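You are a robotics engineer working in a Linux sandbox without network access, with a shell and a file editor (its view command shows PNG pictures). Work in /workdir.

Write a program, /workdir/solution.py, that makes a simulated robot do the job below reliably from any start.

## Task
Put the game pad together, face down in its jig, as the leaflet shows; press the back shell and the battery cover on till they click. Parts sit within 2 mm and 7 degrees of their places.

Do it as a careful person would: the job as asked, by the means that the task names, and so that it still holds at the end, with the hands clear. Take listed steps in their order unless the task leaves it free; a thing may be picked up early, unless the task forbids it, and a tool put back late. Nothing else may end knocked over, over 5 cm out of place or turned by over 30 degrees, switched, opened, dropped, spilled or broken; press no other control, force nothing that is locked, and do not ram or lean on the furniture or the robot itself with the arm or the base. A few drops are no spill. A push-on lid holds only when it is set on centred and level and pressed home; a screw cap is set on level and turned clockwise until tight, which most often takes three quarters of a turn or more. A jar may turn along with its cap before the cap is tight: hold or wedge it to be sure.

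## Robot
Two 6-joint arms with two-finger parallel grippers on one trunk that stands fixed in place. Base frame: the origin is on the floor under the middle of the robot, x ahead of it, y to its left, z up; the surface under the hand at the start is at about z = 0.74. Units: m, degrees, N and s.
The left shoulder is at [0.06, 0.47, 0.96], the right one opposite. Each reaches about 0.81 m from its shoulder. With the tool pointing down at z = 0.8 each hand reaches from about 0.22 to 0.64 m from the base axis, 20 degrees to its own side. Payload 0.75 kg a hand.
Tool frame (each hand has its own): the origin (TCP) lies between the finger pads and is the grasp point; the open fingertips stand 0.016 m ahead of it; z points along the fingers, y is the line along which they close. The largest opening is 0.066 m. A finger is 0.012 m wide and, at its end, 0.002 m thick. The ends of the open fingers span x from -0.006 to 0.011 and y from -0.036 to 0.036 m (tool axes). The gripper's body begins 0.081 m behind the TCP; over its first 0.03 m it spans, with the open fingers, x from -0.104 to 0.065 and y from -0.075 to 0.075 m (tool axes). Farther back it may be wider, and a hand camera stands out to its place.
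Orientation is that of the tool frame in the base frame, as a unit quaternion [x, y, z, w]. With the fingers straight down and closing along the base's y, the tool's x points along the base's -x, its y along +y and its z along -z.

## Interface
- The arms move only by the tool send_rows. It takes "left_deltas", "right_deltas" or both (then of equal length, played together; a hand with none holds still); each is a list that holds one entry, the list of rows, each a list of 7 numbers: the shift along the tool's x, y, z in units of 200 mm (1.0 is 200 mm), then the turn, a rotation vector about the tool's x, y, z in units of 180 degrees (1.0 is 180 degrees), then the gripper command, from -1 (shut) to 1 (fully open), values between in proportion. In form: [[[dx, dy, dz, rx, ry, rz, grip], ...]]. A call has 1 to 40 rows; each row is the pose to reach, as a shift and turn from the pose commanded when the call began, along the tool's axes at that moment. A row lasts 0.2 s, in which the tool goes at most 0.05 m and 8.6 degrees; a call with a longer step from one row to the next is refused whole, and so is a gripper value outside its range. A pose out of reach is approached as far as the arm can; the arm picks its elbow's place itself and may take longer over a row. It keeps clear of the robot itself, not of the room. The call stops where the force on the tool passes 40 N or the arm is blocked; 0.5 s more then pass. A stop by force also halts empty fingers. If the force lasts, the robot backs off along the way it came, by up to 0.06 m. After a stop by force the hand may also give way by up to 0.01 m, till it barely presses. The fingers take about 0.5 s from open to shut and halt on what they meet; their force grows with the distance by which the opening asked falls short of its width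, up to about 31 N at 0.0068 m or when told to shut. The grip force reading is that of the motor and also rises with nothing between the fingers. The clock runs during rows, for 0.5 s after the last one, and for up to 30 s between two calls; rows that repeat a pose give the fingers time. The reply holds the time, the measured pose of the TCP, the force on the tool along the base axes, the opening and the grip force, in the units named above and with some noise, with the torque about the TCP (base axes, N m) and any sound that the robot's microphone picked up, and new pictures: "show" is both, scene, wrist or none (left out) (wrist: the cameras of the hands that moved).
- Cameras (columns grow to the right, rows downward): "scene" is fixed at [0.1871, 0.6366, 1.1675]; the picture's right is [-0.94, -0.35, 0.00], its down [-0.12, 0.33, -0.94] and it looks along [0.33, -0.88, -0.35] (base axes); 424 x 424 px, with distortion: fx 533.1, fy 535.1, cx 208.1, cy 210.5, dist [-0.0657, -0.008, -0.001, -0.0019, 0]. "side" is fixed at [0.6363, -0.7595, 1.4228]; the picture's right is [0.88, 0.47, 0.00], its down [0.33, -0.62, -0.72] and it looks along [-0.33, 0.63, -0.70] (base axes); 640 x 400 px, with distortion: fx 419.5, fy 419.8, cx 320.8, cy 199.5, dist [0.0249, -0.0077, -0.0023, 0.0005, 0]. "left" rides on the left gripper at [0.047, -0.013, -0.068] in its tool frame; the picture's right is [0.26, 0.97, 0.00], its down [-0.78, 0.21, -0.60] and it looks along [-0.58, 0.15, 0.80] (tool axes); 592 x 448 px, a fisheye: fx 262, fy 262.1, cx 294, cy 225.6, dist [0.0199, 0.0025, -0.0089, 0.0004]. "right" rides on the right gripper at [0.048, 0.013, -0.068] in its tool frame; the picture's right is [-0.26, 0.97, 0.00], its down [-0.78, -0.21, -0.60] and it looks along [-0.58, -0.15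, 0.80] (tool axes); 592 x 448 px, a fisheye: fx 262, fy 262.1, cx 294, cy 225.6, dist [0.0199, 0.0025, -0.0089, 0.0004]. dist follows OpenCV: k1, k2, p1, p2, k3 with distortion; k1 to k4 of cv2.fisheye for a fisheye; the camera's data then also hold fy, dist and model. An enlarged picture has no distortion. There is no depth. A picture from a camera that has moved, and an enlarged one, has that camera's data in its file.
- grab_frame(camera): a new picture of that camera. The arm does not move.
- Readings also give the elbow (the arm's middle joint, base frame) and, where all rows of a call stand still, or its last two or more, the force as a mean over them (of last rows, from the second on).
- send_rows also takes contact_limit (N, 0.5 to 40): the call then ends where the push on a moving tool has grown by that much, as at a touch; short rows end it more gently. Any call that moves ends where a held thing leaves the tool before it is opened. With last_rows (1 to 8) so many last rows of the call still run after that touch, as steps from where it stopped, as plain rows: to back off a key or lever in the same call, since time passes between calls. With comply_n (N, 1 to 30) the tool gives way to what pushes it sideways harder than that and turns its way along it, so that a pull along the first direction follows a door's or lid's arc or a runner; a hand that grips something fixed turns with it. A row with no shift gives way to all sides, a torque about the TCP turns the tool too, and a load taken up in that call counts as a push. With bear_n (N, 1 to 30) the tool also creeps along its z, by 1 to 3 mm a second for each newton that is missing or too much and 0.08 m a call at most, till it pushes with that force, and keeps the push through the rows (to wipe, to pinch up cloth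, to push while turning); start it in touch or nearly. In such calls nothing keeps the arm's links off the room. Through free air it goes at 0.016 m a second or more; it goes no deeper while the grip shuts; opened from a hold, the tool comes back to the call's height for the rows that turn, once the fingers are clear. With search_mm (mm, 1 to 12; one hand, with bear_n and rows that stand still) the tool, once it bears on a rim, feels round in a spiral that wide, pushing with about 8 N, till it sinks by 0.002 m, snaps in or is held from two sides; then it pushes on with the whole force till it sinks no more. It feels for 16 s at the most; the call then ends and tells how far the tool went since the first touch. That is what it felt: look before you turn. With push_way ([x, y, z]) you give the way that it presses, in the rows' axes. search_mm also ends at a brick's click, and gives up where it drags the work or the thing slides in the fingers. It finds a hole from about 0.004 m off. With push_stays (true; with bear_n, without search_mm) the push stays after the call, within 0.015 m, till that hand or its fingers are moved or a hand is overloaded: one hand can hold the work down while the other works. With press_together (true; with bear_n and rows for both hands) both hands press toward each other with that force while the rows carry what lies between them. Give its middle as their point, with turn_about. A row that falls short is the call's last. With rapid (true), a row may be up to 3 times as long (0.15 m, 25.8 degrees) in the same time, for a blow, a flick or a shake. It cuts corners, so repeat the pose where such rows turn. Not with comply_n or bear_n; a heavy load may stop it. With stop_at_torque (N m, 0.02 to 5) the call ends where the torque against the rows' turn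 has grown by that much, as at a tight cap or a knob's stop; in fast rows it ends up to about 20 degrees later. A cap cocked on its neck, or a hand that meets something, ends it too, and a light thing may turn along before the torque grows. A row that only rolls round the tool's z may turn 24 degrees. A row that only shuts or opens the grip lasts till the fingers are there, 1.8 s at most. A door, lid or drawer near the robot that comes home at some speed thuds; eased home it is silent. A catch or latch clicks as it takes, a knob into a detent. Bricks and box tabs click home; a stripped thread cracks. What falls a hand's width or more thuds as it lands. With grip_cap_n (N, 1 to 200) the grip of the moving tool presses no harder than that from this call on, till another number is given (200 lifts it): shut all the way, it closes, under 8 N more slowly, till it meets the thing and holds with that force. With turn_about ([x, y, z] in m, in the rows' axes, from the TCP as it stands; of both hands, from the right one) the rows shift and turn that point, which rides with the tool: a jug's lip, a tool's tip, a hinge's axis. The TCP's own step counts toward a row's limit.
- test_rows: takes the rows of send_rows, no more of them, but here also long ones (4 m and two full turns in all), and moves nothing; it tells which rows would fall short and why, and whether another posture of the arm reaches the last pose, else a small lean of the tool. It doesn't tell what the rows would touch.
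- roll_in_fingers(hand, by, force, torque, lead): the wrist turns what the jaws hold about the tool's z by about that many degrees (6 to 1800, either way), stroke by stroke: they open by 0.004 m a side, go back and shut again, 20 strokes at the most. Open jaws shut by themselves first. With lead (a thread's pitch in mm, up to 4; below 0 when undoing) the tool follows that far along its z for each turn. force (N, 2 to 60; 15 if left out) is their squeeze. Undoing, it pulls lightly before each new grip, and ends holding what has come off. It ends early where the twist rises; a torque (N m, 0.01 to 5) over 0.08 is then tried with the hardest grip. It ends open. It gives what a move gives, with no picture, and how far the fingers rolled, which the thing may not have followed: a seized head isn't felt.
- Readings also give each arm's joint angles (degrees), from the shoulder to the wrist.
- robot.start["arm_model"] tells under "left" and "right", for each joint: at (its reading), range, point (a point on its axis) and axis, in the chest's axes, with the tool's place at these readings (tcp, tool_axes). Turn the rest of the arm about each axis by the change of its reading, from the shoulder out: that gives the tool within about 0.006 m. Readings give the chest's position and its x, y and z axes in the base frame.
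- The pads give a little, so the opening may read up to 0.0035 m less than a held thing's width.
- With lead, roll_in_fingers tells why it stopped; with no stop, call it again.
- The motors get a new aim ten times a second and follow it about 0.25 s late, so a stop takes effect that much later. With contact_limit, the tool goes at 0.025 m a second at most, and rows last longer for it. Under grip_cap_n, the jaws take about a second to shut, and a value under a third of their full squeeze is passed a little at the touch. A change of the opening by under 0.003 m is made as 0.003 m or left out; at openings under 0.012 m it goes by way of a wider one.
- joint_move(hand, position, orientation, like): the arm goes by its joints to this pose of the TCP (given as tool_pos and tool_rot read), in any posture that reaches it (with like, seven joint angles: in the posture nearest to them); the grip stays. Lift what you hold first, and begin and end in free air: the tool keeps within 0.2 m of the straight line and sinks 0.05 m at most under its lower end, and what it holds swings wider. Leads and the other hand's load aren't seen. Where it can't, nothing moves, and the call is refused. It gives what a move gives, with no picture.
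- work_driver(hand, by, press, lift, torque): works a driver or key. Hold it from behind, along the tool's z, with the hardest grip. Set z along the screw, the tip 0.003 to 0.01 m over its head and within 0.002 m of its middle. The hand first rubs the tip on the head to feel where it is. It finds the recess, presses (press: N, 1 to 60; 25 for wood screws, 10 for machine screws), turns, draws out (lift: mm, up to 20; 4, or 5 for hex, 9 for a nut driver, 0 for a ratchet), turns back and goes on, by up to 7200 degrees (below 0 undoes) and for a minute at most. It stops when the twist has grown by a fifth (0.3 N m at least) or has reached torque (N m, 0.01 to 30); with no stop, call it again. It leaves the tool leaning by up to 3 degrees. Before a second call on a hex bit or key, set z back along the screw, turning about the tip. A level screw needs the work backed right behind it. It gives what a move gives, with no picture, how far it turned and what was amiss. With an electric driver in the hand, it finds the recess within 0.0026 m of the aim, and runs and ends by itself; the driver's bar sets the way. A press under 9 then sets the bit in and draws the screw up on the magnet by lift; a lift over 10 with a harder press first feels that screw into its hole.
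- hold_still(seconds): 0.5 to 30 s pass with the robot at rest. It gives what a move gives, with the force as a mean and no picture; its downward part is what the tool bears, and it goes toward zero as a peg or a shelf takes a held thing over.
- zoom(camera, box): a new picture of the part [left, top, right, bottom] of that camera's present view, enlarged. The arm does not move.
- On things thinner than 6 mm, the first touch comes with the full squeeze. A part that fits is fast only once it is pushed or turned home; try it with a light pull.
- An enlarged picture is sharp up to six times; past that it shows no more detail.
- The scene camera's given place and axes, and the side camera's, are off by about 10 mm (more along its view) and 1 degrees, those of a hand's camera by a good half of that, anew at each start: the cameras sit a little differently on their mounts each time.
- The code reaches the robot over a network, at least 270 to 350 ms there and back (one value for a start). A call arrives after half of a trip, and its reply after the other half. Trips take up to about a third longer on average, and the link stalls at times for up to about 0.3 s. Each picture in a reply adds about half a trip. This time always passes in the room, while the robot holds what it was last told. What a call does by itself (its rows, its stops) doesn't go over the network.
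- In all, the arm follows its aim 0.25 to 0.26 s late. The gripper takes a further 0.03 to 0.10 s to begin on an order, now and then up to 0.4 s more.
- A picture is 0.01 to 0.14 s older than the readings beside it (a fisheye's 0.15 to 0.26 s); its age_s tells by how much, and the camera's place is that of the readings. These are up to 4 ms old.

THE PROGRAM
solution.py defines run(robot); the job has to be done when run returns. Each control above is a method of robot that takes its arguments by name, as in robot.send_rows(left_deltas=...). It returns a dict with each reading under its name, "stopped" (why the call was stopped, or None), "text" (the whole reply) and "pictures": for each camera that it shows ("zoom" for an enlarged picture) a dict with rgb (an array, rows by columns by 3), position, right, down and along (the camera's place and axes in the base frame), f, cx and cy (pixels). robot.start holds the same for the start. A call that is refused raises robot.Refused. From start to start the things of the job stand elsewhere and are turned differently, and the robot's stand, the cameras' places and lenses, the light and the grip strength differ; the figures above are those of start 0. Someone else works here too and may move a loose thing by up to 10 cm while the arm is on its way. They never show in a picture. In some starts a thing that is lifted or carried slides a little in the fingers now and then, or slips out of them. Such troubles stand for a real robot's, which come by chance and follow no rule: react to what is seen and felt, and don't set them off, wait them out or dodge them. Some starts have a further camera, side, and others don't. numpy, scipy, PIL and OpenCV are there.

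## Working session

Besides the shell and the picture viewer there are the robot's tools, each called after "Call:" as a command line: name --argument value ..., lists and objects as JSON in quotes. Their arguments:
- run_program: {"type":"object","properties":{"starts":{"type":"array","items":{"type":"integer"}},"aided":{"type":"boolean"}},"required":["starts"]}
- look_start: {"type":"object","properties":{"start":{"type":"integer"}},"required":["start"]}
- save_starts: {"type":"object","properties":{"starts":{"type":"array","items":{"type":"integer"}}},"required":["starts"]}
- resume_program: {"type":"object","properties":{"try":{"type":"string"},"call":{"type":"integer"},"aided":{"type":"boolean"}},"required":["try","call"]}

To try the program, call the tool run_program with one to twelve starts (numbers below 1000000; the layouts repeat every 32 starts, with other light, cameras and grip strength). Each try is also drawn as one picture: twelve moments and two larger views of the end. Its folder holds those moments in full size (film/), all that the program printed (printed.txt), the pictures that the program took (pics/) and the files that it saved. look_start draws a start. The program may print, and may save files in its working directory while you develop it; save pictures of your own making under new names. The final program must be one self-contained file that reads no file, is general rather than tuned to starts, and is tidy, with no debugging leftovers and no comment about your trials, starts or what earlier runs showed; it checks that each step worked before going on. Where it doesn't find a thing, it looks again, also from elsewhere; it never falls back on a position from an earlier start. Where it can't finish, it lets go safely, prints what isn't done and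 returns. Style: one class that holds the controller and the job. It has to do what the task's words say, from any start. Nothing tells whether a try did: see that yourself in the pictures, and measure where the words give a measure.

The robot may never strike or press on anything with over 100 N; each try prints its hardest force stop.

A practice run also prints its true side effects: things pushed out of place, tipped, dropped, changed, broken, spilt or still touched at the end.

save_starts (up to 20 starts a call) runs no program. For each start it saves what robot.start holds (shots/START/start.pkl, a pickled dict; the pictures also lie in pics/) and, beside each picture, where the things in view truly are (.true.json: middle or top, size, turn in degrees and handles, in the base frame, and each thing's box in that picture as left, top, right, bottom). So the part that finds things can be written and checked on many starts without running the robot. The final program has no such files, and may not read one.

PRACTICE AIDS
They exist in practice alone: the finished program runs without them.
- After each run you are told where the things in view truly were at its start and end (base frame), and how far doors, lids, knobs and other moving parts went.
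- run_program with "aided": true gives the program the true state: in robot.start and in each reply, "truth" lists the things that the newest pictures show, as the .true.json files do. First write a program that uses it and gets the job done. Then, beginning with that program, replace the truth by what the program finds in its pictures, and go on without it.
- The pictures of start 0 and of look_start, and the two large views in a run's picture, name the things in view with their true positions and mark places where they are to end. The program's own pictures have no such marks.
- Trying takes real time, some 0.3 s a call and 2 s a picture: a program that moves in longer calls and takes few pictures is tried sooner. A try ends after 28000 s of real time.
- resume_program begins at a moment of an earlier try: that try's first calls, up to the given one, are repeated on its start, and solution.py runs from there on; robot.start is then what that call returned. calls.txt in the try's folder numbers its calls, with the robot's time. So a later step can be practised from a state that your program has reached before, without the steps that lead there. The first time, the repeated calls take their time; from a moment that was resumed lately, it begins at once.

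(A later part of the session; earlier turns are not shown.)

```bash
cd /workdir && ls -la && wc -l core.py dev.py && sed -n 1,330p core.py
```

```text
total 116
drwxr-xr-x  8 agent agent  4096 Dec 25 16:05 .
drwxr-xr-x 22 root  root   4096 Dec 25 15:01 ..
drwxr-xr-x  2 agent agent  4096 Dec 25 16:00 __pycache__
-rw-r--r--  1 agent agent  1081 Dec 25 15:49 col.py
-rw-r--r--  1 agent agent 40891 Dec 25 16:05 core.py
-rw-r--r--  1 agent agent  3198 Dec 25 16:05 dev.py
-rw-r--r--  1 agent agent   273 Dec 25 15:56 fm.py
-rw-r--r--  1 agent agent  4947 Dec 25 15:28 lib0.py
-rw-r--r--  1 agent agent   916 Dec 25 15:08 mont.py
drwxr-xr-x  2 agent agent  4096 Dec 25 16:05 old
drwxr-xr-x  2 agent agent  4096 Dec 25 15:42 pics
-rw-r--r--  1 agent agent  1977 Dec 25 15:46 reach.py
drwxr-xr-x 17 agent agent  4096 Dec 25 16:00 runs
drwxr-xr-x 18 agent agent  4096 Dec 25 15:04 shots
-rw-r--r--  1 agent agent  1800 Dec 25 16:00 solution.py
drwxr-xr-x  3 agent agent  4096 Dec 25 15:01 start0
-rw-r--r--  1 agent agent   684 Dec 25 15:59 t1.py
-rw-r--r--  1 agent agent   922 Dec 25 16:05 t2.py
-rw-r--r--  1 agent agent   316 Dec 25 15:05 tru.py
  750 core.py
   50 dev.py
  800 total
"""Put the game pad together in its jig.

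Lengths are in millimetres. A pose is a 4 x 4 matrix; a part's frame lies in the middle of its
underside, with x along its length and z up. A hand's frame lies between the ends of its
fingers, with the axes of the tool.
"""
from types import SimpleNamespace as Record

import cv2
import numpy as np
from numpy.linalg import inv, norm
from scipy import ndimage
from scipy.optimize import least_squares
from scipy.spatial import ConvexHull
from scipy.spatial.transform import Rotation


# ---------------------------------------------------------------------------- geometry

def rotation(vector):
    return cv2.Rodrigues(np.array(vector, float))[0]


def pose(position=(0, 0, 0), axes=np.eye(3)):
    matrix = np.eye(4)
    matrix[:3, :3], matrix[:3, 3] = axes, position
    return matrix


def flat(x=0, y=0, z=0, yaw=0):
    """A level pose, turned by yaw degrees."""
    return pose((x, y, z), rotation((0, 0, np.radians(yaw))))


def downward(position, heading, tilt):
    """A hand pose with the fingers leaning from straight down toward the heading."""
    lean = rotation((0, -np.radians(tilt), 0)) @ np.diag([-1.0, 1.0, -1.0])
    return flat(*position, heading) @ pose(axes=lean)


def step(change):
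    """The pose for a small shift and rotation vector."""
    return pose(change[:3], rotation(change[3:]))


def difference(start, end):
    """The shift and rotation vector from start to end, in the axes of start."""
    relative = inv(start) @ end
    return np.r_[relative[:3, 3], Rotation.from_matrix(relative[:3, :3]).as_rotvec()]


def apply(matrix, points):
    return points @ matrix[:3, :3].T + matrix[:3, 3]


def spread(x, y, z, lean, yaw):
    """The covariance of a pose from its standard deviations in millimetres and degrees."""
    return np.diag(np.r_[x, y, z, np.radians([lean, lean, yaw])] ** 2)


def wrap(angle):
    return (angle + np.pi) % (2 * np.pi) - np.pi


def ramp(value, low, high):
    return np.clip((value - low) / (high - low), 0, 1)


def outline(length, width, radius, z, at=(0, 0), corner_points=9):
    """The points of a level rectangle with round corners."""
    points = []
    for quarter, signs in enumerate([(1, 1), (-1, 1), (-1, -1), (1, -1)]):
        angles = (quarter + np.linspace(0, 1, corner_points)) * np.pi / 2
        centre = np.multiply(signs, (length / 2 - radius, width / 2 - radius)) + at
        points.append(centre + radius * np.c_[np.cos(angles), np.sin(angles)])
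    points = np.vstack(points)
    return np.c_[points, np.full(len(points), z)]


def circle(radius, z, at=(0, 0)):
    return outline(2 * radius, 2 * radius, radius, z, at)


def solid(*outlines, hollow=False):
    """The convex body round some outlines. A hollow one hides nothing."""
    points = np.vstack(outlines)
    planes = np.unique(ConvexHull(points).equations.round(5), axis=0)
    return Record(points=points, planes=planes, hollow=hollow)


def block(length, width, radius, bottom, top, at=(0, 0), bevels=(0, 0), corner_points=9, hollow=False):
    """An upright body, bevelled at the bottom and at the top."""
    levels = [(bevels[0], bottom), (0, bottom + bevels[0]), (0, top - bevels[1]), (bevels[1], top)]
    return solid(*[outline(length - 2 * inset, width - 2 * inset, max(radius - inset, 0.3 * radius), z, at,
                           corner_points) for inset, z in levels], hollow=hollow)


def peg(radius, bottom, top, at=(0, 0), bevels=(0, 0)):
    return block(2 * radius, 2 * radius, radius, bottom, top, at, bevels)


# ---------------------------------------------------------------------------- the parts

PINS = [(-24, -18), (24, -18), (-60, 18), (60, 18)]
CATCHES = [(14, 3, (0, -26)), (14, 3, (0, 26)), (3, 14, (-70, 0)), (3, 14, (70, 0))]
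DIAMOND = np.array([(12, 0), (0, 12), (-12, 0), (0, -12)])
CROSS = [(x, y) for a, b in [(1, 0), (0, 1), (-1, 0), (0, -1)]
         for x, y in np.array([(13.88, -4.88), (13.88, 4.88), (4.88, 4.88)]) @ [(a, b), (-b, a)]]


def shapes(d):
    return {
        'front shell': Record(
            size=(146, 58, 19),
            solids=[block(146, 58, 14.1, 14.9, 19, hollow=True)]
            + [solid(circle(1.5, 18.7, at), circle(1.5, d['pin_z'], at), circle(0.6, 28, at)) for at in PINS],
            marks=[circle(5.64, 16, at) for at in DIAMOND + (42, 0)] + [circle(3.87, 16, (x, -6)) for x in (-9, 9)]
            + [np.array([(x - 42, y, 16) for x, y in CROSS])],
            creases=[outline(142, 54, 12.1, 19)]),
        'button': Record(
            size=(13, 13, 11.5),
            solids=[peg(d['b_R'], d['b_z'], 11.5, bevels=(0, d['b_ct'])), peg(d['b_r'], 0, d['b_z'], bevels=(d['b_cb'], 0))],
            marks=[], creases=[]),
        'key': Record(
            size=(31, 31, 11.5),
            solids=[peg(d['k_R'], d['k_z'], 11.5, bevels=(0, d['k_ct']))]
            + [block(*sides, d['k_cv'], 0, d['k_z'], bevels=(d['k_cb'], 0), corner_points=2) for sides in [(d['k_L'], d['k_W']), (d['k_W'], d['k_L'])]],
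            marks=[], creases=[]),
        'strip': Record(
            size=(32, 11, 10),
            solids=[block(d['s_L'], d['s_W'], d['s_r'], d['s_z'], d['s_H'], bevels=(0, d['s_ct']))]
            + [peg(d['s_p'], 0, d['s_z'], (x, 0), bevels=(d['s_cb'], 0)) for x in (-9, 9)],
            marks=[], creases=[]),
        'rubber': Record(
            size=(44, 44, d['r_z']),
            solids=[block(d['r_L'], d['r_L'], d['r_r'], 0, d['r_z'])],
            marks=[circle(d['r_d'], d['r_dz'], at) for at in DIAMOND] + [circle(d['r_h'], d['r_z'], (x, -x)) for x in (-18, 18)],
            creases=[]),
        'board': Record(
            size=(132, 46, d['p_z']),
            solids=[block(d['p_L'], d['p_W'], d['p_r'], 0, d['p_z'])],
            marks=[circle(d['p_h'], d['p_z'], at) for at in PINS], creases=[]),
        'back shell': Record(
            size=(146, 58, 18),
            solids=[block(146, 58, d['h_r'], 0, d['h_z'], bevels=(0, d['h_ct'])), block(d['h_L'], d['h_W'], d['h_br'], d['h_z'], d['h_H'], hollow=True)],
            marks=[outline(d['h_cl'], d['h_cw'], 0.1, d['h_cz'], (x, 0)) for x in (-d['h_cx'], d['h_cx'])],
            creases=[outline(d['h_l'], d['h_w'], 0.3, d['h_H'])]),
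        'battery': Record(
            size=(41, 25, 9),
            solids=[block(d['a_L'], d['a_W'], d['a_cv'], 0, d['a_H'], bevels=(d['a_c'], d['a_c']), corner_points=2)], marks=[], creases=[]),
        'cover': Record(
            size=(50, 34, 12),
            solids=[block(d['c_L'], d['c_W'], d['c_r'], 0, d['c_H'], bevels=(0, d['c_ct']))], marks=[], creases=[]),
    }


DIMS = dict(pin_z=25.5, b_R=6.5, b_z=8.7, b_ct=.5, b_r=5.2, b_cb=.8, k_R=15.5, k_z=9, k_ct=.5, k_cv=.8, k_cb=.8, k_L=27, k_W=9,
            s_L=32, s_W=11, s_r=3.5, s_z=7.7, s_H=10, s_ct=.5, s_p=3.4, s_cb=.8, r_L=44, r_r=6, r_z=2.4, r_d=2.5, r_dz=3.4, r_h=2,
            p_L=132, p_W=46, p_r=6, p_z=1.8, p_h=2, h_r=14.1, h_z=12, h_ct=.6, h_L=46, h_W=30, h_br=1.5, h_H=18, h_cl=5, h_cw=6,
            h_cz=12.2, h_cx=6.3, h_l=42, h_w=26, a_L=41, a_W=25, a_cv=1, a_H=9, a_c=.8, c_L=50.4, c_W=34.4, c_r=3, c_H=12, c_ct=.6)
SHAPES = shapes(DIMS)

# What each kind of part looks like: its shape and its colour.
KINDS = {
    'front shell': ('front shell', 'teal'), 'direction key': ('key', 'dark'), 'start strip': ('strip', 'dark'),
    'orange button': ('button', 'orange'), 'cream button': ('button', 'cream'), 'rubber': ('rubber', 'white'),
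    'board': ('board', 'green'), 'back shell': ('back shell', 'teal'), 'battery': ('battery', 'yellow'),
    'cover': ('cover', 'teal'),
}

TABLE_HEIGHT = 740.0
REST_HEIGHT = 14.0
MAP_CORNER, MAP_SIZE = np.array([200, -560]), (600, 1120)    # the top view: 1 mm a cell, rows along x
JOINTS = [0, 1, 3, 4, 5, 6]                                  # the readings that belong to real joints
FULL_OPENING = 66.0
WRIST_TO_TIPS = 216.0
ARM_LENGTH = 606.0
MAX_REACH = 585.0                                            # from the shoulder to the wrist


class GamePadAssembler:
    """Controls both arms and does the job."""
    SPACING=0.8

    def __init__(self, robot):
        self.robot = robot
        self.arms = [self.describe_arm(name) for name in ('left', 'right')]
        self.table = TABLE_HEIGHT
        self.shell = None       # the front shell's record, as for a part
        self.parts = []
        self.sightings = []     # (arm, joint angles, pose of the shell in the camera's frame)
        self.clutter = None     # how high things beside the free table may stand, per map cell

    # ------------------------------------------------------------------------ kinematics

    def describe_arm(self, name):
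        start = self.robot.start
        model, chest = start['arm_model'][name], np.array(start['chest position'])
        axes = np.array(model['axis'])[JOINTS]
        points = (np.array(model['point'])[JOINTS] + chest) * 1000
        arm = Record(
            name=name, side=1 if name == 'left' else -1, axes=axes / norm(axes, axis=1)[:, None], points=points,
            shoulder=points[1], zero=np.radians(model['at'])[JOINTS], limits=np.radians(model['range'])[JOINTS],
            home=pose((model['tcp'] + chest) * 1000, Rotation.from_matrix(np.transpose(model['tool_axes'])).as_matrix()),
            aim=None, grip=FULL_OPENING, bias=np.zeros(6), slack=np.zeros(6), errors=np.zeros(12), white=None)
        self.read(arm, start)
        arm.mount = inv(self.forward(arm, arm.q)[0]) @ self.reported_pose(start['pictures'][name])
        arm.tips = inv(arm.mount) @ flat(3, 0, 16)
        return arm

    @staticmethod
    def forward(arm, q):
        """The tool's pose and Jacobian at the given joint readings."""
        chain, axes, points = np.eye(4), [], []
        for axis, point, angle in zip(arm.axes, arm.points, q - arm.zero):
            axes.append(chain[:3, :3] @ axis)
            points.append(apply(chain, point))
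            turn = rotation(axis * angle)
            chain = chain @ pose(point - turn @ point, turn)
        tool = chain @ arm.home
        return tool, np.vstack([np.cross(axes, tool[:3, 3] - points).T, np.transpose(axes)])

    def tool_error(self, arm, q, goal):
        tool, jacobian = self.forward(arm, q)
        turn = Rotation.from_matrix(goal[:3, :3] @ tool[:3, :3].T).as_rotvec()
        return np.r_[goal[:3, 3] - tool[:3, 3], turn], jacobian

    def inverse(self, arm, goal, q):
        for _ in range(30):
            error, jacobian = self.tool_error(arm, q, goal)
            if norm(error[:3]) < 0.005 and norm(error[3:]) < 2e-5:
                return q
            change = np.linalg.lstsq(jacobian, error, rcond=1e-6)[0]
            q = q + change * min(1, 0.2 / np.abs(change).max())
        raise RuntimeError('a pose is out of reach')

    def camera_pose(self, arm, q, errors=None):
        """Where the hand camera truly is, given the errors of the joints' zeros and of its mount."""
        errors = arm.errors if errors is None else errors
        return self.forward(arm, q + errors[:6])[0] @ arm.mount @ step(errors[6:])

    def hand_pose(self, arm):
        return self.camera_pose(arm, arm.q) @ arm.tips

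    def joints_for(self, arm, hand, near):
        tool = hand @ inv(arm.mount @ step(arm.errors[6:]) @ arm.tips)
        q = self.inverse(arm, tool, near + arm.errors[:6]) - arm.errors[:6]
        if (q < arm.limits[:, 0]).any() or (q > arm.limits[:, 1]).any():
            raise RuntimeError('a pose is beyond the range of a joint')
        return q

    @staticmethod
    def reach(arm, hands):
        """How far the wrist is from the shoulder at these hand poses."""
        return norm(hands[..., :3, 3] - WRIST_TO_TIPS * hands[..., :3, 2] - arm.shoulder, axis=-1)

    @staticmethod
    def bearings(arm, hands):
        """The direction from the shoulder to the hand, and the hand's heading from that direction."""
        azimuth = np.arctan2(hands[..., 1, 3] - arm.shoulder[1], hands[..., 0, 3] - arm.shoulder[0])
        return azimuth, wrap(np.arctan2(-hands[..., 0, 1], hands[..., 1, 1]) - azimuth)

    def strain(self, arm, hands):
        """How awkward the hand poses are for the arm; infinite where it must not go."""
        reach, turn = self.reach(arm, hands), np.degrees(self.bearings(arm, hands)[1])
        tilt = np.arccos(np.clip(-hands[..., 2, 2], -1, 1))
        offset = hands[..., :3, 3] - arm.shoulder
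        out = norm(offset[..., :2], axis=-1) - WRIST_TO_TIPS * np.sin(tilt)
        up = offset[..., 2] + WRIST_TO_TIPS * np.cos(tilt)
        forearm = np.arccos(np.clip(np.hypot(out, up) / ARM_LENGTH, 0, 1)) - np.arctan2(up, out)
        bend = np.degrees(np.pi / 2 - tilt - forearm)
        cost = ((reach - 520).clip(0) / 20) ** 2 + (turn / 80) ** 2 + ((25 - bend).clip(0) / 10) ** 2
        return np.where((reach < MAX_REACH) & (np.abs(turn) < 135) & (bend > 10), cost, np.inf)

    # ------------------------------------------------------------------------ motion

    def read(self, arm, reply):
        """Take the arm's state from a reply. The joint and tool readings together beat their rounding."""
        q = np.radians(reply[f'{arm.name}_joint angles'])[JOINTS]
        tool = pose(np.multiply(reply[f'{arm.name}_tool_pos'], 1000),
                    Rotation.from_quat(reply[f'{arm.name}_tool_rot']).as_matrix())
        error, jacobian = self.tool_error(arm, q, tool)
        weights = 1 / np.repeat([0.1, 7e-4], 3)
        system = np.vstack([jacobian * weights[:, None], np.eye(6) / 5.5e-4])
        arm.q = q + np.linalg.lstsq(system, np.r_[error * weights, np.zeros(6)], rcond=None)[0]
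        arm.opening = reply[f'{arm.name}_opening'] * 1000

    def dead_band(self, arm, q):
        """How far each joint sags from its aim, and how far the aim must lead to overcome its friction."""
        lever = norm((self.forward(arm, q)[0][:3, 3] - arm.shoulder)[:2]) / 1000
        sag = np.radians([0, 2.8 * lever, 0.32, 0, 0.07, 0]) + arm.bias
        return sag, np.radians([0.16, 0.55 + 1.3 * lever, 0.47, 0.1, 0.2, 0.15]) + arm.slack

    def take_aim(self, arm):
        """Command the arm to stay where it is, so that the commanded pose is known."""
        arm.aim = self.forward(arm, arm.q - self.dead_band(arm, arm.q)[0])[0]
        self.read(arm, self.robot.joint_move(hand=arm.name, position=(arm.aim[:3, 3] / 1000).tolist(),
                                             orientation=Rotation.from_matrix(arm.aim[:3, :3]).as_quat().tolist()))

    def send(self, arm, aims, **options):
        """Play the tool poses as rows. Returns the last reply; a stop drops the rows after it."""
        rows = []
        for aim in aims:
            last = rows[-1] if rows else arm.aim
            change = difference(last, aim)
            count = int(max(norm(change[:3]) / 45, norm(change[3:]) / 0.14)) + 1
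            rows += [last @ step(change * (i + 1) / count) for i in range(count)]
        for batch in np.array_split(rows, -(-len(rows) // 40)):
            deltas = [[*(difference(arm.aim, row) / np.repeat([200, np.pi], 3)).tolist(),
                       2 * float(arm.grip) / FULL_OPENING - 1] for row in batch]
            reply = self.robot.send_rows(**{f'{arm.name}_deltas': [deltas]}, **options)
            self.read(arm, reply)
            arm.aim = batch[-1]
            astray = difference(self.forward(arm, arm.q)[0], arm.aim)
            if reply['stopped'] or norm(astray[:3]) > 60 or norm(astray[3:]) > 0.25:
                self.take_aim(arm)
                break
        return reply

    def route(self, arm, waypoints, pace):
        """Joint angles along straight lines through the hand poses, at most pace apart."""
        path, start = [arm.q], self.hand_pose(arm)
        for end in waypoints:
            swing = sum(self.bearings(arm, end)) - sum(self.bearings(arm, start))
            lean = difference(start, pose(axes=rotation((0, 0, -swing))) @ end)[3:]
            shift = end[:3, 3] - start[:3, 3]
            count = int(1.5 * max(norm(shift) / pace, abs(swing) / 0.12, norm(lean) / 0.09)) + 1
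            for share in (1 - np.cos(np.linspace(0, np.pi, count + 1)[1:])) / 2:
                axes = rotation((0, 0, swing * share)) @ start[:3, :3] @ rotation(lean * share)
                q = self.joints_for(arm, pose(start[:3, 3] + shift * share, axes), path[-1])
```

```bash
cd /workdir && sed -n 330,760p core.py
```

```text
                q = self.joints_for(arm, pose(start[:3, 3] + shift * share, axes), path[-1])
                path += list(np.linspace(path[-1], q, int(np.abs(q - path[-1]).max() / 0.2) + 2)[1:])
            start = end
        return path

    def move(self, arm, *waypoints, pace=35, touching=False):
        """Move the hand through the poses.

        The aim leads each joint by its friction. At the end it goes to the middle of the dead
        band, where the joint does not creep. Free moves also refine the dead band's model.
        """
        path = self.route(arm, waypoints, pace)
        aims, lead = [], np.zeros(6)
        for before, q in zip(path, path[1:]):
            sag, band = self.dead_band(arm, q)
            lead = np.clip(lead + 15 * (q - before), -band, band)
            if not aims:
                aims.append(before - sag + 0.8 * lead)
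            aims.append(q - sag + lead)
        aims += [aims[-1], path[-1] - sag]
        reply = self.send(arm, [self.forward(arm, q)[0] for q in aims])
        if not touching and not reply['stopped']:
            miss = np.clip(arm.q - path[-1], -0.006, 0.006)
            arm.bias += 0.15 * miss
            arm.slack = np.clip(arm.slack - 0.05 * miss * lead / band, -0.001, 0.003)
        return reply

    def travel(self, arm, goal, height):
        """Go to a pose, crossing the table with the fingertips at least that far above it."""
        start = self.hand_pose(arm)
        ends = [flat(z=max(0, self.table + height - end[2, 3])) @ end for end in (start, goal)]
        return self.move(arm, *ends, goal)

    def set_grip(self, arm, opening, **options):
        arm.grip = float(np.clip(opening, 0, FULL_OPENING))
        self.send(arm, [arm.aim], **options)

    def park(self, arm):
        self.travel(arm, downward((310, arm.side * 330, self.table + 190), 0, 0), 130)

    # ------------------------------------------------------------------------ pictures

    @staticmethod
    def reported_pose(picture):
        axes = Rotation.from_matrix(np.transpose([picture['right'], picture['down'], picture['along']]))
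        return pose(np.multiply(picture['position'], 1000), axes.as_matrix())

    def photograph(self, arm, points=None):
        """A picture from the hand camera: the whole view, or enlarged round the given points."""
        if points is None:
            picture = self.robot.grab_frame(camera=arm.name)['pictures'][arm.name]
        else:
            wide = self.robot.start['pictures'][arm.name]
            height, width = wide['rgb'].shape[:2]
            pixels = self.project(Record(lens=wide), apply(inv(self.camera_pose(arm, arm.q)), points))
            low, high = np.clip([pixels.min(0), pixels.max(0)], (60, 0), (width - 60, height))
            half = np.clip((high - low).max() / 2, 50, height / 2 - 20)
            centre = np.clip((low + high) / 2, half, np.subtract((width, height), half))
            box = [int(value) for value in np.r_[centre - half, centre + half]]
            picture = self.robot.zoom(camera=arm.name, box=box)['pictures']['zoom']
        arm.q = self.inverse(arm, self.reported_pose(picture) @ inv(arm.mount), arm.q)
        return Record(arm=arm, q=arm.q, opening=arm.opening, lens=picture, rgb=picture['rgb'].astype(np.float32))

    @staticmethod
    def project(view, points):
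        """The pixels of points that are given in the camera's frame."""
        lens = view.lens
        if lens.get('model') == 'fisheye':
            radius = np.maximum(norm(points[..., :2], axis=-1), 1e-9)
            angle = np.arctan2(radius, points[..., 2])
            scale = angle * np.polyval([*lens['dist'][::-1], 1], angle ** 2) / radius
        else:
            scale = 1 / np.maximum(points[..., 2], 1e-3)
        return points[..., :2] * scale[..., None] * lens['f'] + (lens['cx'], lens['cy'])

    @staticmethod
    def sample(image, pixels, border=cv2.BORDER_REPLICATE):
        return cv2.remap(image, pixels.astype(np.float32), None, cv2.INTER_LINEAR, borderMode=border)

    @staticmethod
    def tints(rgb, blur=1.0):
        """The logarithms of red over green, of blue over green and of the brightness."""
        levels = np.log(cv2.GaussianBlur(rgb, (0, 0), blur) + 4)
        return np.dstack([levels[..., 0] - levels[..., 1], levels[..., 2] - levels[..., 1], levels.mean(2)])

    @staticmethod
    def commonest_tint(tints):
        """The tint that prevails among the bright pixels, which is the table's."""
        bright = tints[tints[:, 2] > np.percentile(tints[:, 2], 90) - 0.6]
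        tint = np.median(bright, axis=0)
        for _ in range(5):
            tint = np.median(bright[norm(bright[:, :2] - tint[:2], axis=1) < 0.06], axis=0)
        return tint

    @staticmethod
    def colour_map(tints, colour):
        """How well each pixel matches a colour, from 0 to 1. The tints are relative to the table's."""
        red, blue, light = np.moveaxis(tints, 2, 0)
        warm = red - blue
        return {
            'table': lambda: ramp(np.hypot(red, blue), 0.05, 0.03) * ramp(light, -0.7, -0.5),
            'teal': lambda: ramp(red, -0.07, -0.16) * ramp(blue - 0.25 * red, -0.05, 0),
            'green': lambda: ramp(red, -0.04, -0.14) * ramp(blue - 0.25 * red, -0.02, -0.07),
            'orange': lambda: ramp(red, 0.16, 0.26) * ramp(red + 0.7 * blue, 0.04, 0.1),
            'yellow': lambda: ramp(blue, -0.18, -0.3) * ramp(red + 0.6 * blue, 0, -0.05),
            'cream': lambda: ramp(warm + 0.4 * light.clip(0), 0.11, 0.17) * ramp(warm, 0.45, 0.35) * ramp(red, 0, 0.04),
            'white': lambda: ramp(red, 0.015, 0.035) * ramp(warm, 0.25, 0.15) * ramp(light, -0.5, -0.3),
            'dark': lambda: (ramp(light - 12 * red.clip(0, 0.05), -0.7, -0.85) * ramp(red, -0.14, -0.05)
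                             * ramp(warm, 0.35, 0.2)),
        }[colour]().astype(np.float32)

    # ------------------------------------------------------------------------ fitting shapes to pictures

    @staticmethod
    def fingers(opening, length=60, margin=0.0):
        """The ends of both fingers, as bodies in the hand's frame."""
        corners = []
        for back in (-margin, length):
            near, far = 5.03 + 0.194 * back + margin, -5.03 - 0.342 * back - margin
            inner = opening / 2 - 0.08 + 0.095 * back - margin
            outer = opening / 2 + 1.42 + 0.459 * back + margin
            corners += [(x, y, -back) for x in (near, far) for y in (inner, outer)]
        return [solid(np.multiply(corners, (1, side, 1))) for side in (1, -1)]

    @staticmethod
    def hidden(body, eye, points, behind=False):
        """Which points the body hides from the eye; with behind, also those that it stands behind."""
        normals, offsets = body.planes[:, :3], body.planes[:, 3] + 0.05
        slopes = (points - eye) @ normals.T
        crossings = -(normals @ eye + offsets) / np.where(np.abs(slopes) < 1e-9, 1e-9, slopes)
        enter = np.where(slopes < 0, crossings, 0).max(1)
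        leave = np.where(slopes >= 0, crossings, np.inf).min(1)
        return enter < (leave if behind else np.minimum(leave, 1))

    def visible_edges(self, view, shape, placed, obstacles):
        """Points on the shape's edges that the camera sees at that pose in its frame.

        Returns the points, their pixels, the edges' normals in the picture (pointing away from
        the part's colour) and their types: 0 for an outline, 1 for a mark, 2 for a crease.
        """
        eye = inv(placed)[:3, 3]
        loops = []
        for body in shape.solids:
            shadow = (body.points - eye)[:, :2] / np.abs(eye[2] - body.points[:, 2:]).clip(1)
            loops.append((body.points[cv2.convexHull(shadow.astype(np.float32), returnPoints=False)[:, 0]], 0))
        loops += [(loop[::-1], 1) for loop in shape.marks] + [(loop, 2) for loop in shape.creases]
        points, ahead, types = [], [], []
        for loop, kind in loops:
            loop = np.vstack([loop, loop[:1]])
            along = np.r_[0, np.cumsum(norm(np.diff(loop, axis=0), axis=1))]
            places = np.linspace(0.03, along[-1], int(np.clip(along[-1] / self.SPACING, 12, 160/self.SPACING)), endpoint=False)
            for target, offset in ((points, 0), (ahead, 0.02)):
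                target.append(np.transpose([np.interp(places + offset, along, column) for column in loop.T]))
            types.append(np.full(len(places), kind))
        points, ahead, types = np.vstack(points), np.vstack(ahead), np.concatenate(types)
        in_camera = apply(placed, points)
        pixels = self.project(view, in_camera)
        tangents = (self.project(view, apply(placed, ahead)) - pixels) * np.sign(eye[2])
        normals = tangents[:, ::-1] * (-1, 1) / norm(tangents, axis=1)[:, None].clip(1e-9)
        seen = ((pixels > 4) & (pixels < np.subtract(view.rgb.shape[1::-1], 4))).all(1)
        for bodies, frame, behind in [(shape.solids, placed, False), *obstacles]:
            for body in bodies:
                if not body.hollow and seen.any():
                    seen[seen] = ~self.hidden(body, inv(frame)[:3, 3], apply(inv(frame), in_camera[seen]), behind)
        return points[seen], pixels[seen], normals[seen], types[seen]

    def edge_offsets(self, image, pixels, normals, radius):
        """How far along its normal each edge truly lies, in pixels, and how distinct it is."""
        offsets = np.linspace(-1.3, 1.3, 41) * radius[:, None]
        profiles = np.mean([self.sample(image, (pixels + side * normals[:, ::-1] * (1, -1))[:, None]
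                                        + offsets[..., None] * normals[:, None]) for side in (-1.5, 0, 1.5)], axis=0)
        if image.ndim == 2:
            response = ndimage.correlate1d(profiles, np.r_[np.ones(5), 0, -np.ones(5)] / 5, axis=1).clip(0)
        else:
            slopes = norm(np.gradient(profiles, axis=1), axis=2) / (offsets[:, 1:2] - offsets[:, :1])
            response = np.sqrt(slopes / 10)
        peaks = (response[:, 1:-1] >= response[:, 2:]) & (response[:, 1:-1] > response[:, :-2])
        nearness = np.exp(-(offsets / radius[:, None]) ** 2 * (0.5 if image.ndim == 2 else 1.0))
        scores = (response * nearness)[:, 1:-1] * peaks
        rows, best = np.arange(len(pixels)), scores.argmax(1) + 1
        before, top, after = (response[rows, best + i] for i in (-1, 0, 1))
        fraction = np.clip(0.5 * (before - after) / np.minimum(before - 2 * top + after, -1e-6), -1, 1)
        return offsets[rows, best] + fraction * 0.065 * radius, ramp(top, 0.2, 0.6) * (scores.max(1) > 0)

    def refine(self, view, shape, start, guess, covariance, stages, obstacles):
        """Pull a shape's pose onto the picture's edges, in stages of (image, search radius).

        Returns the pose, the share of edge points that match and how many more match than miss.
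        """
        placed, prior = start, inv(covariance)
        for image, radius in stages:
            points, pixels, normals, types = self.visible_edges(view, shape, placed, obstacles)
            if len(points) < 15:
                return Record(pose=guess, match=0.0, support=-np.inf)
            reach = np.maximum(radius * view.lens['f'] / apply(placed, points)[:, 2], 2.5)
            offsets, strength = self.edge_offsets(image, pixels, normals, reach)
            if image.ndim == 2:
                strength *= types <= (radius <= 4)
            strength *= min(1, (8 if radius > 1 else 50) / len(points))
            jacobian = np.transpose([((self.project(view, apply(placed @ step(change), points)) - pixels)
                                      * normals).sum(1) for change in np.eye(6) * 1e-4]) * 1e4
            noise, change, pull = np.maximum(reach / 5, 0.7), np.zeros(6), prior @ difference(guess, placed)
            for softness in (4, 2, 1, 1, 1):
                misses = (offsets - jacobian @ change) / noise
                weights = strength / (1 + (misses / softness) ** 2) / noise ** 2
                change = np.linalg.solve((jacobian.T * weights) @ jacobian + prior, jacobian.T @ (weights * offsets) - pull)
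            placed = placed @ step(change)
        matched = (strength > 0.3 * strength.max()) & (np.abs(misses) < 1.5)
        change = difference(guess, placed)
        return Record(pose=placed, match=matched.mean(), support=(2 * matched - 1).sum() - change @ prior @ change / 2)

    def fit(self, view, shape, colour, guess, covariance, obstacles=(), turns=(0,)):
        """Fit a shape to a picture, from a guess of its pose in the camera's frame.

        One search first follows the border of the part's colour, another only sharp edges. The
        better one is tried again at each of the turns (degrees) that the part may have. Besides
        what refine gives, the result tells how much of the part's top has the right colour.
        """
        tints = self.tints(view.rgb, 1.5)
        tints -= np.r_[view.arm.white[:2], np.percentile(tints[..., 2], 80)].astype(np.float32)
        colours = self.colour_map(tints, colour)
        edges = cv2.GaussianBlur(np.sqrt(view.rgb / view.rgb.mean() * 30000), (0, 0), 0.8)
        doubt = np.sqrt(np.diag(covariance))
        widest = min(3 * doubt[:3].max() + doubt[3:].max() * shape.size[0], 0.7 * shape.size[0])
        fine = [(edges, radius) for radius in (1.2, 0.8, 0.5, 0.35, 0.3)]
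        searches = [[(colours, radius) for radius in (30, 15, 15, 8, 8, 4, 4, 2) if radius <= widest],
                    [(edges, radius) for radius in (4, 4, 2.5, 2) if radius <= widest]]
        best = max((self.refine(view, shape, guess, guess, covariance, stages + fine, obstacles) for stages in searches),
                   key=lambda result: result.support)
        others = [self.refine(view, shape, best.pose @ flat(yaw=turn), guess @ flat(yaw=turn), covariance, fine, obstacles)
                  for turn in turns[1:]]
        best = max([best, *others], key=lambda result: result.support)
        _, pixels, normals, types = self.visible_edges(view, shape, best.pose, obstacles)
        inside = (pixels - normals * 1.5 * view.lens['f'] / best.pose[2, 3])[types == 0]
        best.tone = self.sample(colours, inside[None]).mean() if len(inside) else 1.0
        return best

    def finger_obstacles(self, view):
        return [(self.fingers(view.opening, margin=0.8), view.arm.tips, True)]

    @staticmethod
    def corners(shape, margin):
        length, width, height = shape.size
        return np.vstack([outline(length + 2 * margin, width + 2 * margin, width / 4 + margin, z, corner_points=3)
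                          for z in (-margin / 2, height + margin / 2)])

    # ------------------------------------------------------------------------ finding things on the table

    def top_view(self, view, height):
        """The tints of a wide picture, laid flat on a level at that height above the table."""
        cells = np.moveaxis(np.indices(MAP_SIZE), 0, 2) + MAP_CORNER
        points = apply(inv(self.camera_pose(view.arm, view.q)), np.dstack([cells, np.full(MAP_SIZE, self.table + height)]))
        tints = self.tints(self.sample(view.rgb, self.project(view, points), cv2.BORDER_CONSTANT))
        if view.arm.white is None:
            view.arm.white = self.commonest_tint(self.tints(view.rgb)[60:260, 200:400].reshape(-1, 3))
        tints -= view.arm.white.astype(np.float32)
        bare = (np.hypot(tints[..., 0], tints[..., 1]) < 0.04) & (tints[..., 2] > -0.8)
        coarse = np.float32([np.where(bare, tints[..., 2], 0)[::4, ::4], bare[::4, ::4]])
        total, count = ndimage.gaussian_filter(coarse, (0, 6, 6))
        tints[..., 2] -= cv2.resize(total / (count + 1e-3), MAP_SIZE[::-1])
        return tints

    def detect(self, view, kinds):
        """Patches in a wide picture that have the colour and size of these kinds of part."""
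        tints = self.top_view(view, 8)
        eye = self.camera_pose(view.arm, view.q)[:3, 3]
        table = self.colour_map(tints, 'table')
        found = []
        for kind in kinds:
            shape, colour = SHAPES[KINDS[kind][0]], KINDS[kind][1]
            mask = ndimage.binary_opening(self.colour_map(tints, colour) > 0.5, iterations=2)
            contours = cv2.findContours(mask.astype(np.uint8), cv2.RETR_EXTERNAL, cv2.CHAIN_APPROX_NONE)[0]
            for contour in contours:
                (column, row), sides, angle = cv2.minAreaRect(contour)
                centre = np.add((row, column), MAP_CORNER)
                slant = norm(centre - eye[:2]) / (eye[2] - self.table)
                excess = (np.sort(sides)[::-1] + 1 - shape.size[:2]) / (5 + 0.09 * np.array(shape.size[:2]))
                excess /= np.where(excess > 0, 1 + slant, 1)
                if np.abs(excess).max() > 1 or cv2.contourArea(contour) < 0.6 * (sides[0] * sides[1]) or slant > 2:
                    continue
                patch = cv2.drawContours(np.zeros(MAP_SIZE, np.uint8), [contour], 0, 1, -1)
                distance = cv2.distanceTransform(1 - patch, cv2.DIST_L2, 3)
                near = 28 if kind == 'front shell' else 5
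                surround = table[(distance > near) & (distance < near + 6)].mean()
                holes = 1 - mask[patch > 0].mean()
                raised = kind in ('rubber', 'board') and surround < 0.5
                if kind == 'rubber':
                    plausible = holes > 0 and np.median(tints[patch > 0, 2]) - tints[patch > 0, 2].min() > 0.5
                elif kind == 'board':
                    plausible = True
                else:
                    plausible = surround > 0.45 and (shape.size[0] < 100 or (holes > 0.045) == (kind == 'front shell'))
                if plausible:
                    base = REST_HEIGHT if raised else 0
                    seen_at = base + (17 if kind == 'front shell' else 0.55 * shape.size[2])
                    centre += (eye[:2] - centre) * (seen_at - 8) / (eye[2] - self.table - 8)
                    yaw = 90 - angle if sides[0] > sides[1] else -angle
                    found.append(Record(kind=kind, shape=shape, colour=colour, doubt=slant + norm(excess),
                                        pose=flat(*centre, self.table + base, yaw)))
        return sorted(found, key=lambda part: part.doubt)

    def overviews(self, arm, shift=0):
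        """Wide pictures of the arm's side of the table."""
        views = []
        for x, y, heading, tilt in [(350, 70, 25, 0), (440, 130, 10, 10), (440, 300, 0, 5), (350, 300, -5, 0)]:
            self.travel(arm, downward((x, arm.side * (y + shift), self.table + 170), -arm.side * heading, tilt), 130)
            views.append(self.photograph(arm))
        return views

    def map_clutter(self, views):
        """Take all that is not seen to be bare table, and is too big for a part, as standing tall."""
        bare = np.max([self.colour_map(self.top_view(view, 0), 'table') for view in views], axis=0) > 0.5
        bare = ndimage.binary_opening(bare, iterations=3)
        for part in [self.shell, *self.parts]:
            around = apply(part.pose, self.corners(part.shape, 35))[:, :2] - MAP_CORNER
            bare |= cv2.fillConvexPoly(np.zeros(MAP_SIZE, np.uint8), cv2.convexHull(np.int32(around[:, ::-1])), 1) > 0
        labels = ndimage.label(bare)[0]
        self.bare = ndimage.binary_fill_holes(labels == np.bincount(labels[bare]).argmax())
        near_edge = np.flatnonzero(self.bare.sum(1) > 300)[0]
        free = self.bare.copy()
        free[:near_edge + 20] = True
        self.clutter = np.clip(3 * ndimage.distance_transform_edt(~free), 0, 130)

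    def survey(self, views):
        """Note where the loose parts lie."""
        found = sorted((part for view in views for part in self.detect(view, list(KINDS)[1:])), key=lambda part: part.doubt)
        self.parts = []
        for part in found:
            if all(norm(part.pose[:2, 3] - other.pose[:2, 3]) > 12 + other.shape.size[1] / 2 for other in [self.shell, *self.parts]):
                self.parts.append(part)

    # ------------------------------------------------------------------------ calibration

    def measure_fingers(self, arm):
        """Find the fingertips in the camera's frame."""
        self.set_grip(arm, 30)
        shape = Record(size=(30, 30, 1), solids=self.fingers(arm.opening, length=45), marks=[], creases=[])
        ends = np.array([(x, y, z) for x in (-9, 9) for y in (-27, 27) for z in (6, -14)])
        view = self.photograph(arm, apply(self.hand_pose(arm), ends))
        result = self.fit(view, shape, 'dark', arm.tips, spread(5, 5, 5, 0.7, 0.7))
        self.set_grip(arm, FULL_OPENING)
        if result.match > 0.6:
            arm.tips = result.pose
        return result.match > 0.6

    def viewpoints(self, arm):
        """Hand poses, varied in heading and tilt, from which the camera sees the front shell."""
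        centre = apply(self.shell.pose, np.array([0, 0, 17]))
        azimuth = np.degrees(self.bearings(arm, self.shell.pose)[0])
        camera = inv(arm.tips)
        ray = camera[:3, :3] @ (0, -0.28, 0.96)
        poses = []
        for turn, tilts, nearest in [(0, (25, 35, 45), 170), (45, (10, 25, 40), 190), (25, (35, 45), 280),
                                     (-25, (40, 45), 200), (-45, (10, 25, 40), 190), (0, (0, 10, 20, 30), 200)]:
            options = [downward(centre, azimuth + turn, tilt) @ pose(-camera[:3, 3] - distance * ray)
                       for tilt in tilts for distance in range(nearest, nearest + 150, 25)]
            poses += [hand for hand in options if self.strain(arm, hand) < 8 and hand[0, 3] > 240][:1]
        return poses

    def solve_calibration(self):
        """Fit the errors of both arms, and the front shell's place, to all sightings of that shell."""
        doubts = np.tile(np.r_[np.radians([1, 1.2, 1.2, 2, 2, 4]), 5, 5, 5, np.radians([0.6] * 3)], 2)
        noise = np.repeat([0.5, np.radians(0.15)], 3)

        def residuals(values):
            errors, shell = dict(zip(('left', 'right'), values[:24].reshape(2, 12))), flat(*values[24:])
            misses = [difference(shell, self.camera_pose(arm, q, errors[arm.name]) @ seen) / noise
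                      for arm, q, seen in self.sightings]
            return np.r_[np.ravel(misses), values[:24] / doubts, (values[26] - TABLE_HEIGHT) / 3]

        shell = self.shell.pose
        start = np.r_[self.arms[0].errors, self.arms[1].errors, shell[:3, 3], np.degrees(np.arctan2(shell[1, 0], shell[0, 0]))]
        values = least_squares(residuals, start, x_scale=np.r_[doubts, 5, 5, 5, 1], loss='soft_l1', f_scale=2).x
        self.arms[0].errors, self.arms[1].errors = values[:24].reshape(2, 12)
        self.shell.pose, self.table = flat(*values[24:]), values[26]

    def calibrate(self, arm):
        """Learn the arm's errors by looking at the front shell from several sides."""
        count, shell = 0, self.shell
        for hand in self.viewpoints(arm) * 2:
            self.travel(arm, hand, 90)
            guess, doubt = shell.pose, spread(5, 5, 4, 1.5, 2)
            if count == 0:
                guess = (self.detect(self.photograph(arm), ['front shell']) + [shell])[0].pose
                doubt = spread(7, 7, 8, 3, 4)
            view = self.photograph(arm, apply(guess, self.corners(shell.shape, 15)))
            camera = self.camera_pose(arm, view.q)
            result = self.fit(view, shell.shape, 'teal', inv(camera) @ guess, doubt, self.finger_obstacles(view), (0, 180))
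            if result.match > 0.8:
                if not self.sightings:
                    shell.pose = camera @ result.pose
                self.sightings.append((arm, view.q, result.pose))
                self.solve_calibration()
                count += 1
                if count == 6:
                    break
        if count < 3:
            raise RuntimeError(f'the {arm.name} camera does not get a clear view of the front shell')

    def prepare(self):
        """Look over the table, calibrate both arms and find the parts."""
        views = []
        for arm in self.arms:
            self.take_aim(arm)
            self.park(arm)
        for shift in (0, 50):
            for arm in self.arms:
                views += self.overviews(arm, shift)
            shells = sorted((part for view in views for part in self.detect(view, ['front shell'])), key=lambda part: part.doubt)
            if shells:
                break
        else:
            raise RuntimeError('the front shell is not to be seen')
        self.shell = shells[0]
        for arm in self.arms:
            self.travel(arm, downward((400, arm.side * 170, self.table + 90), -arm.side * 50, 0), 90)
            self.measure_fingers(arm)
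            self.calibrate(arm)
            self.park(arm)
        self.survey(views)
        self.map_clutter(views)
```

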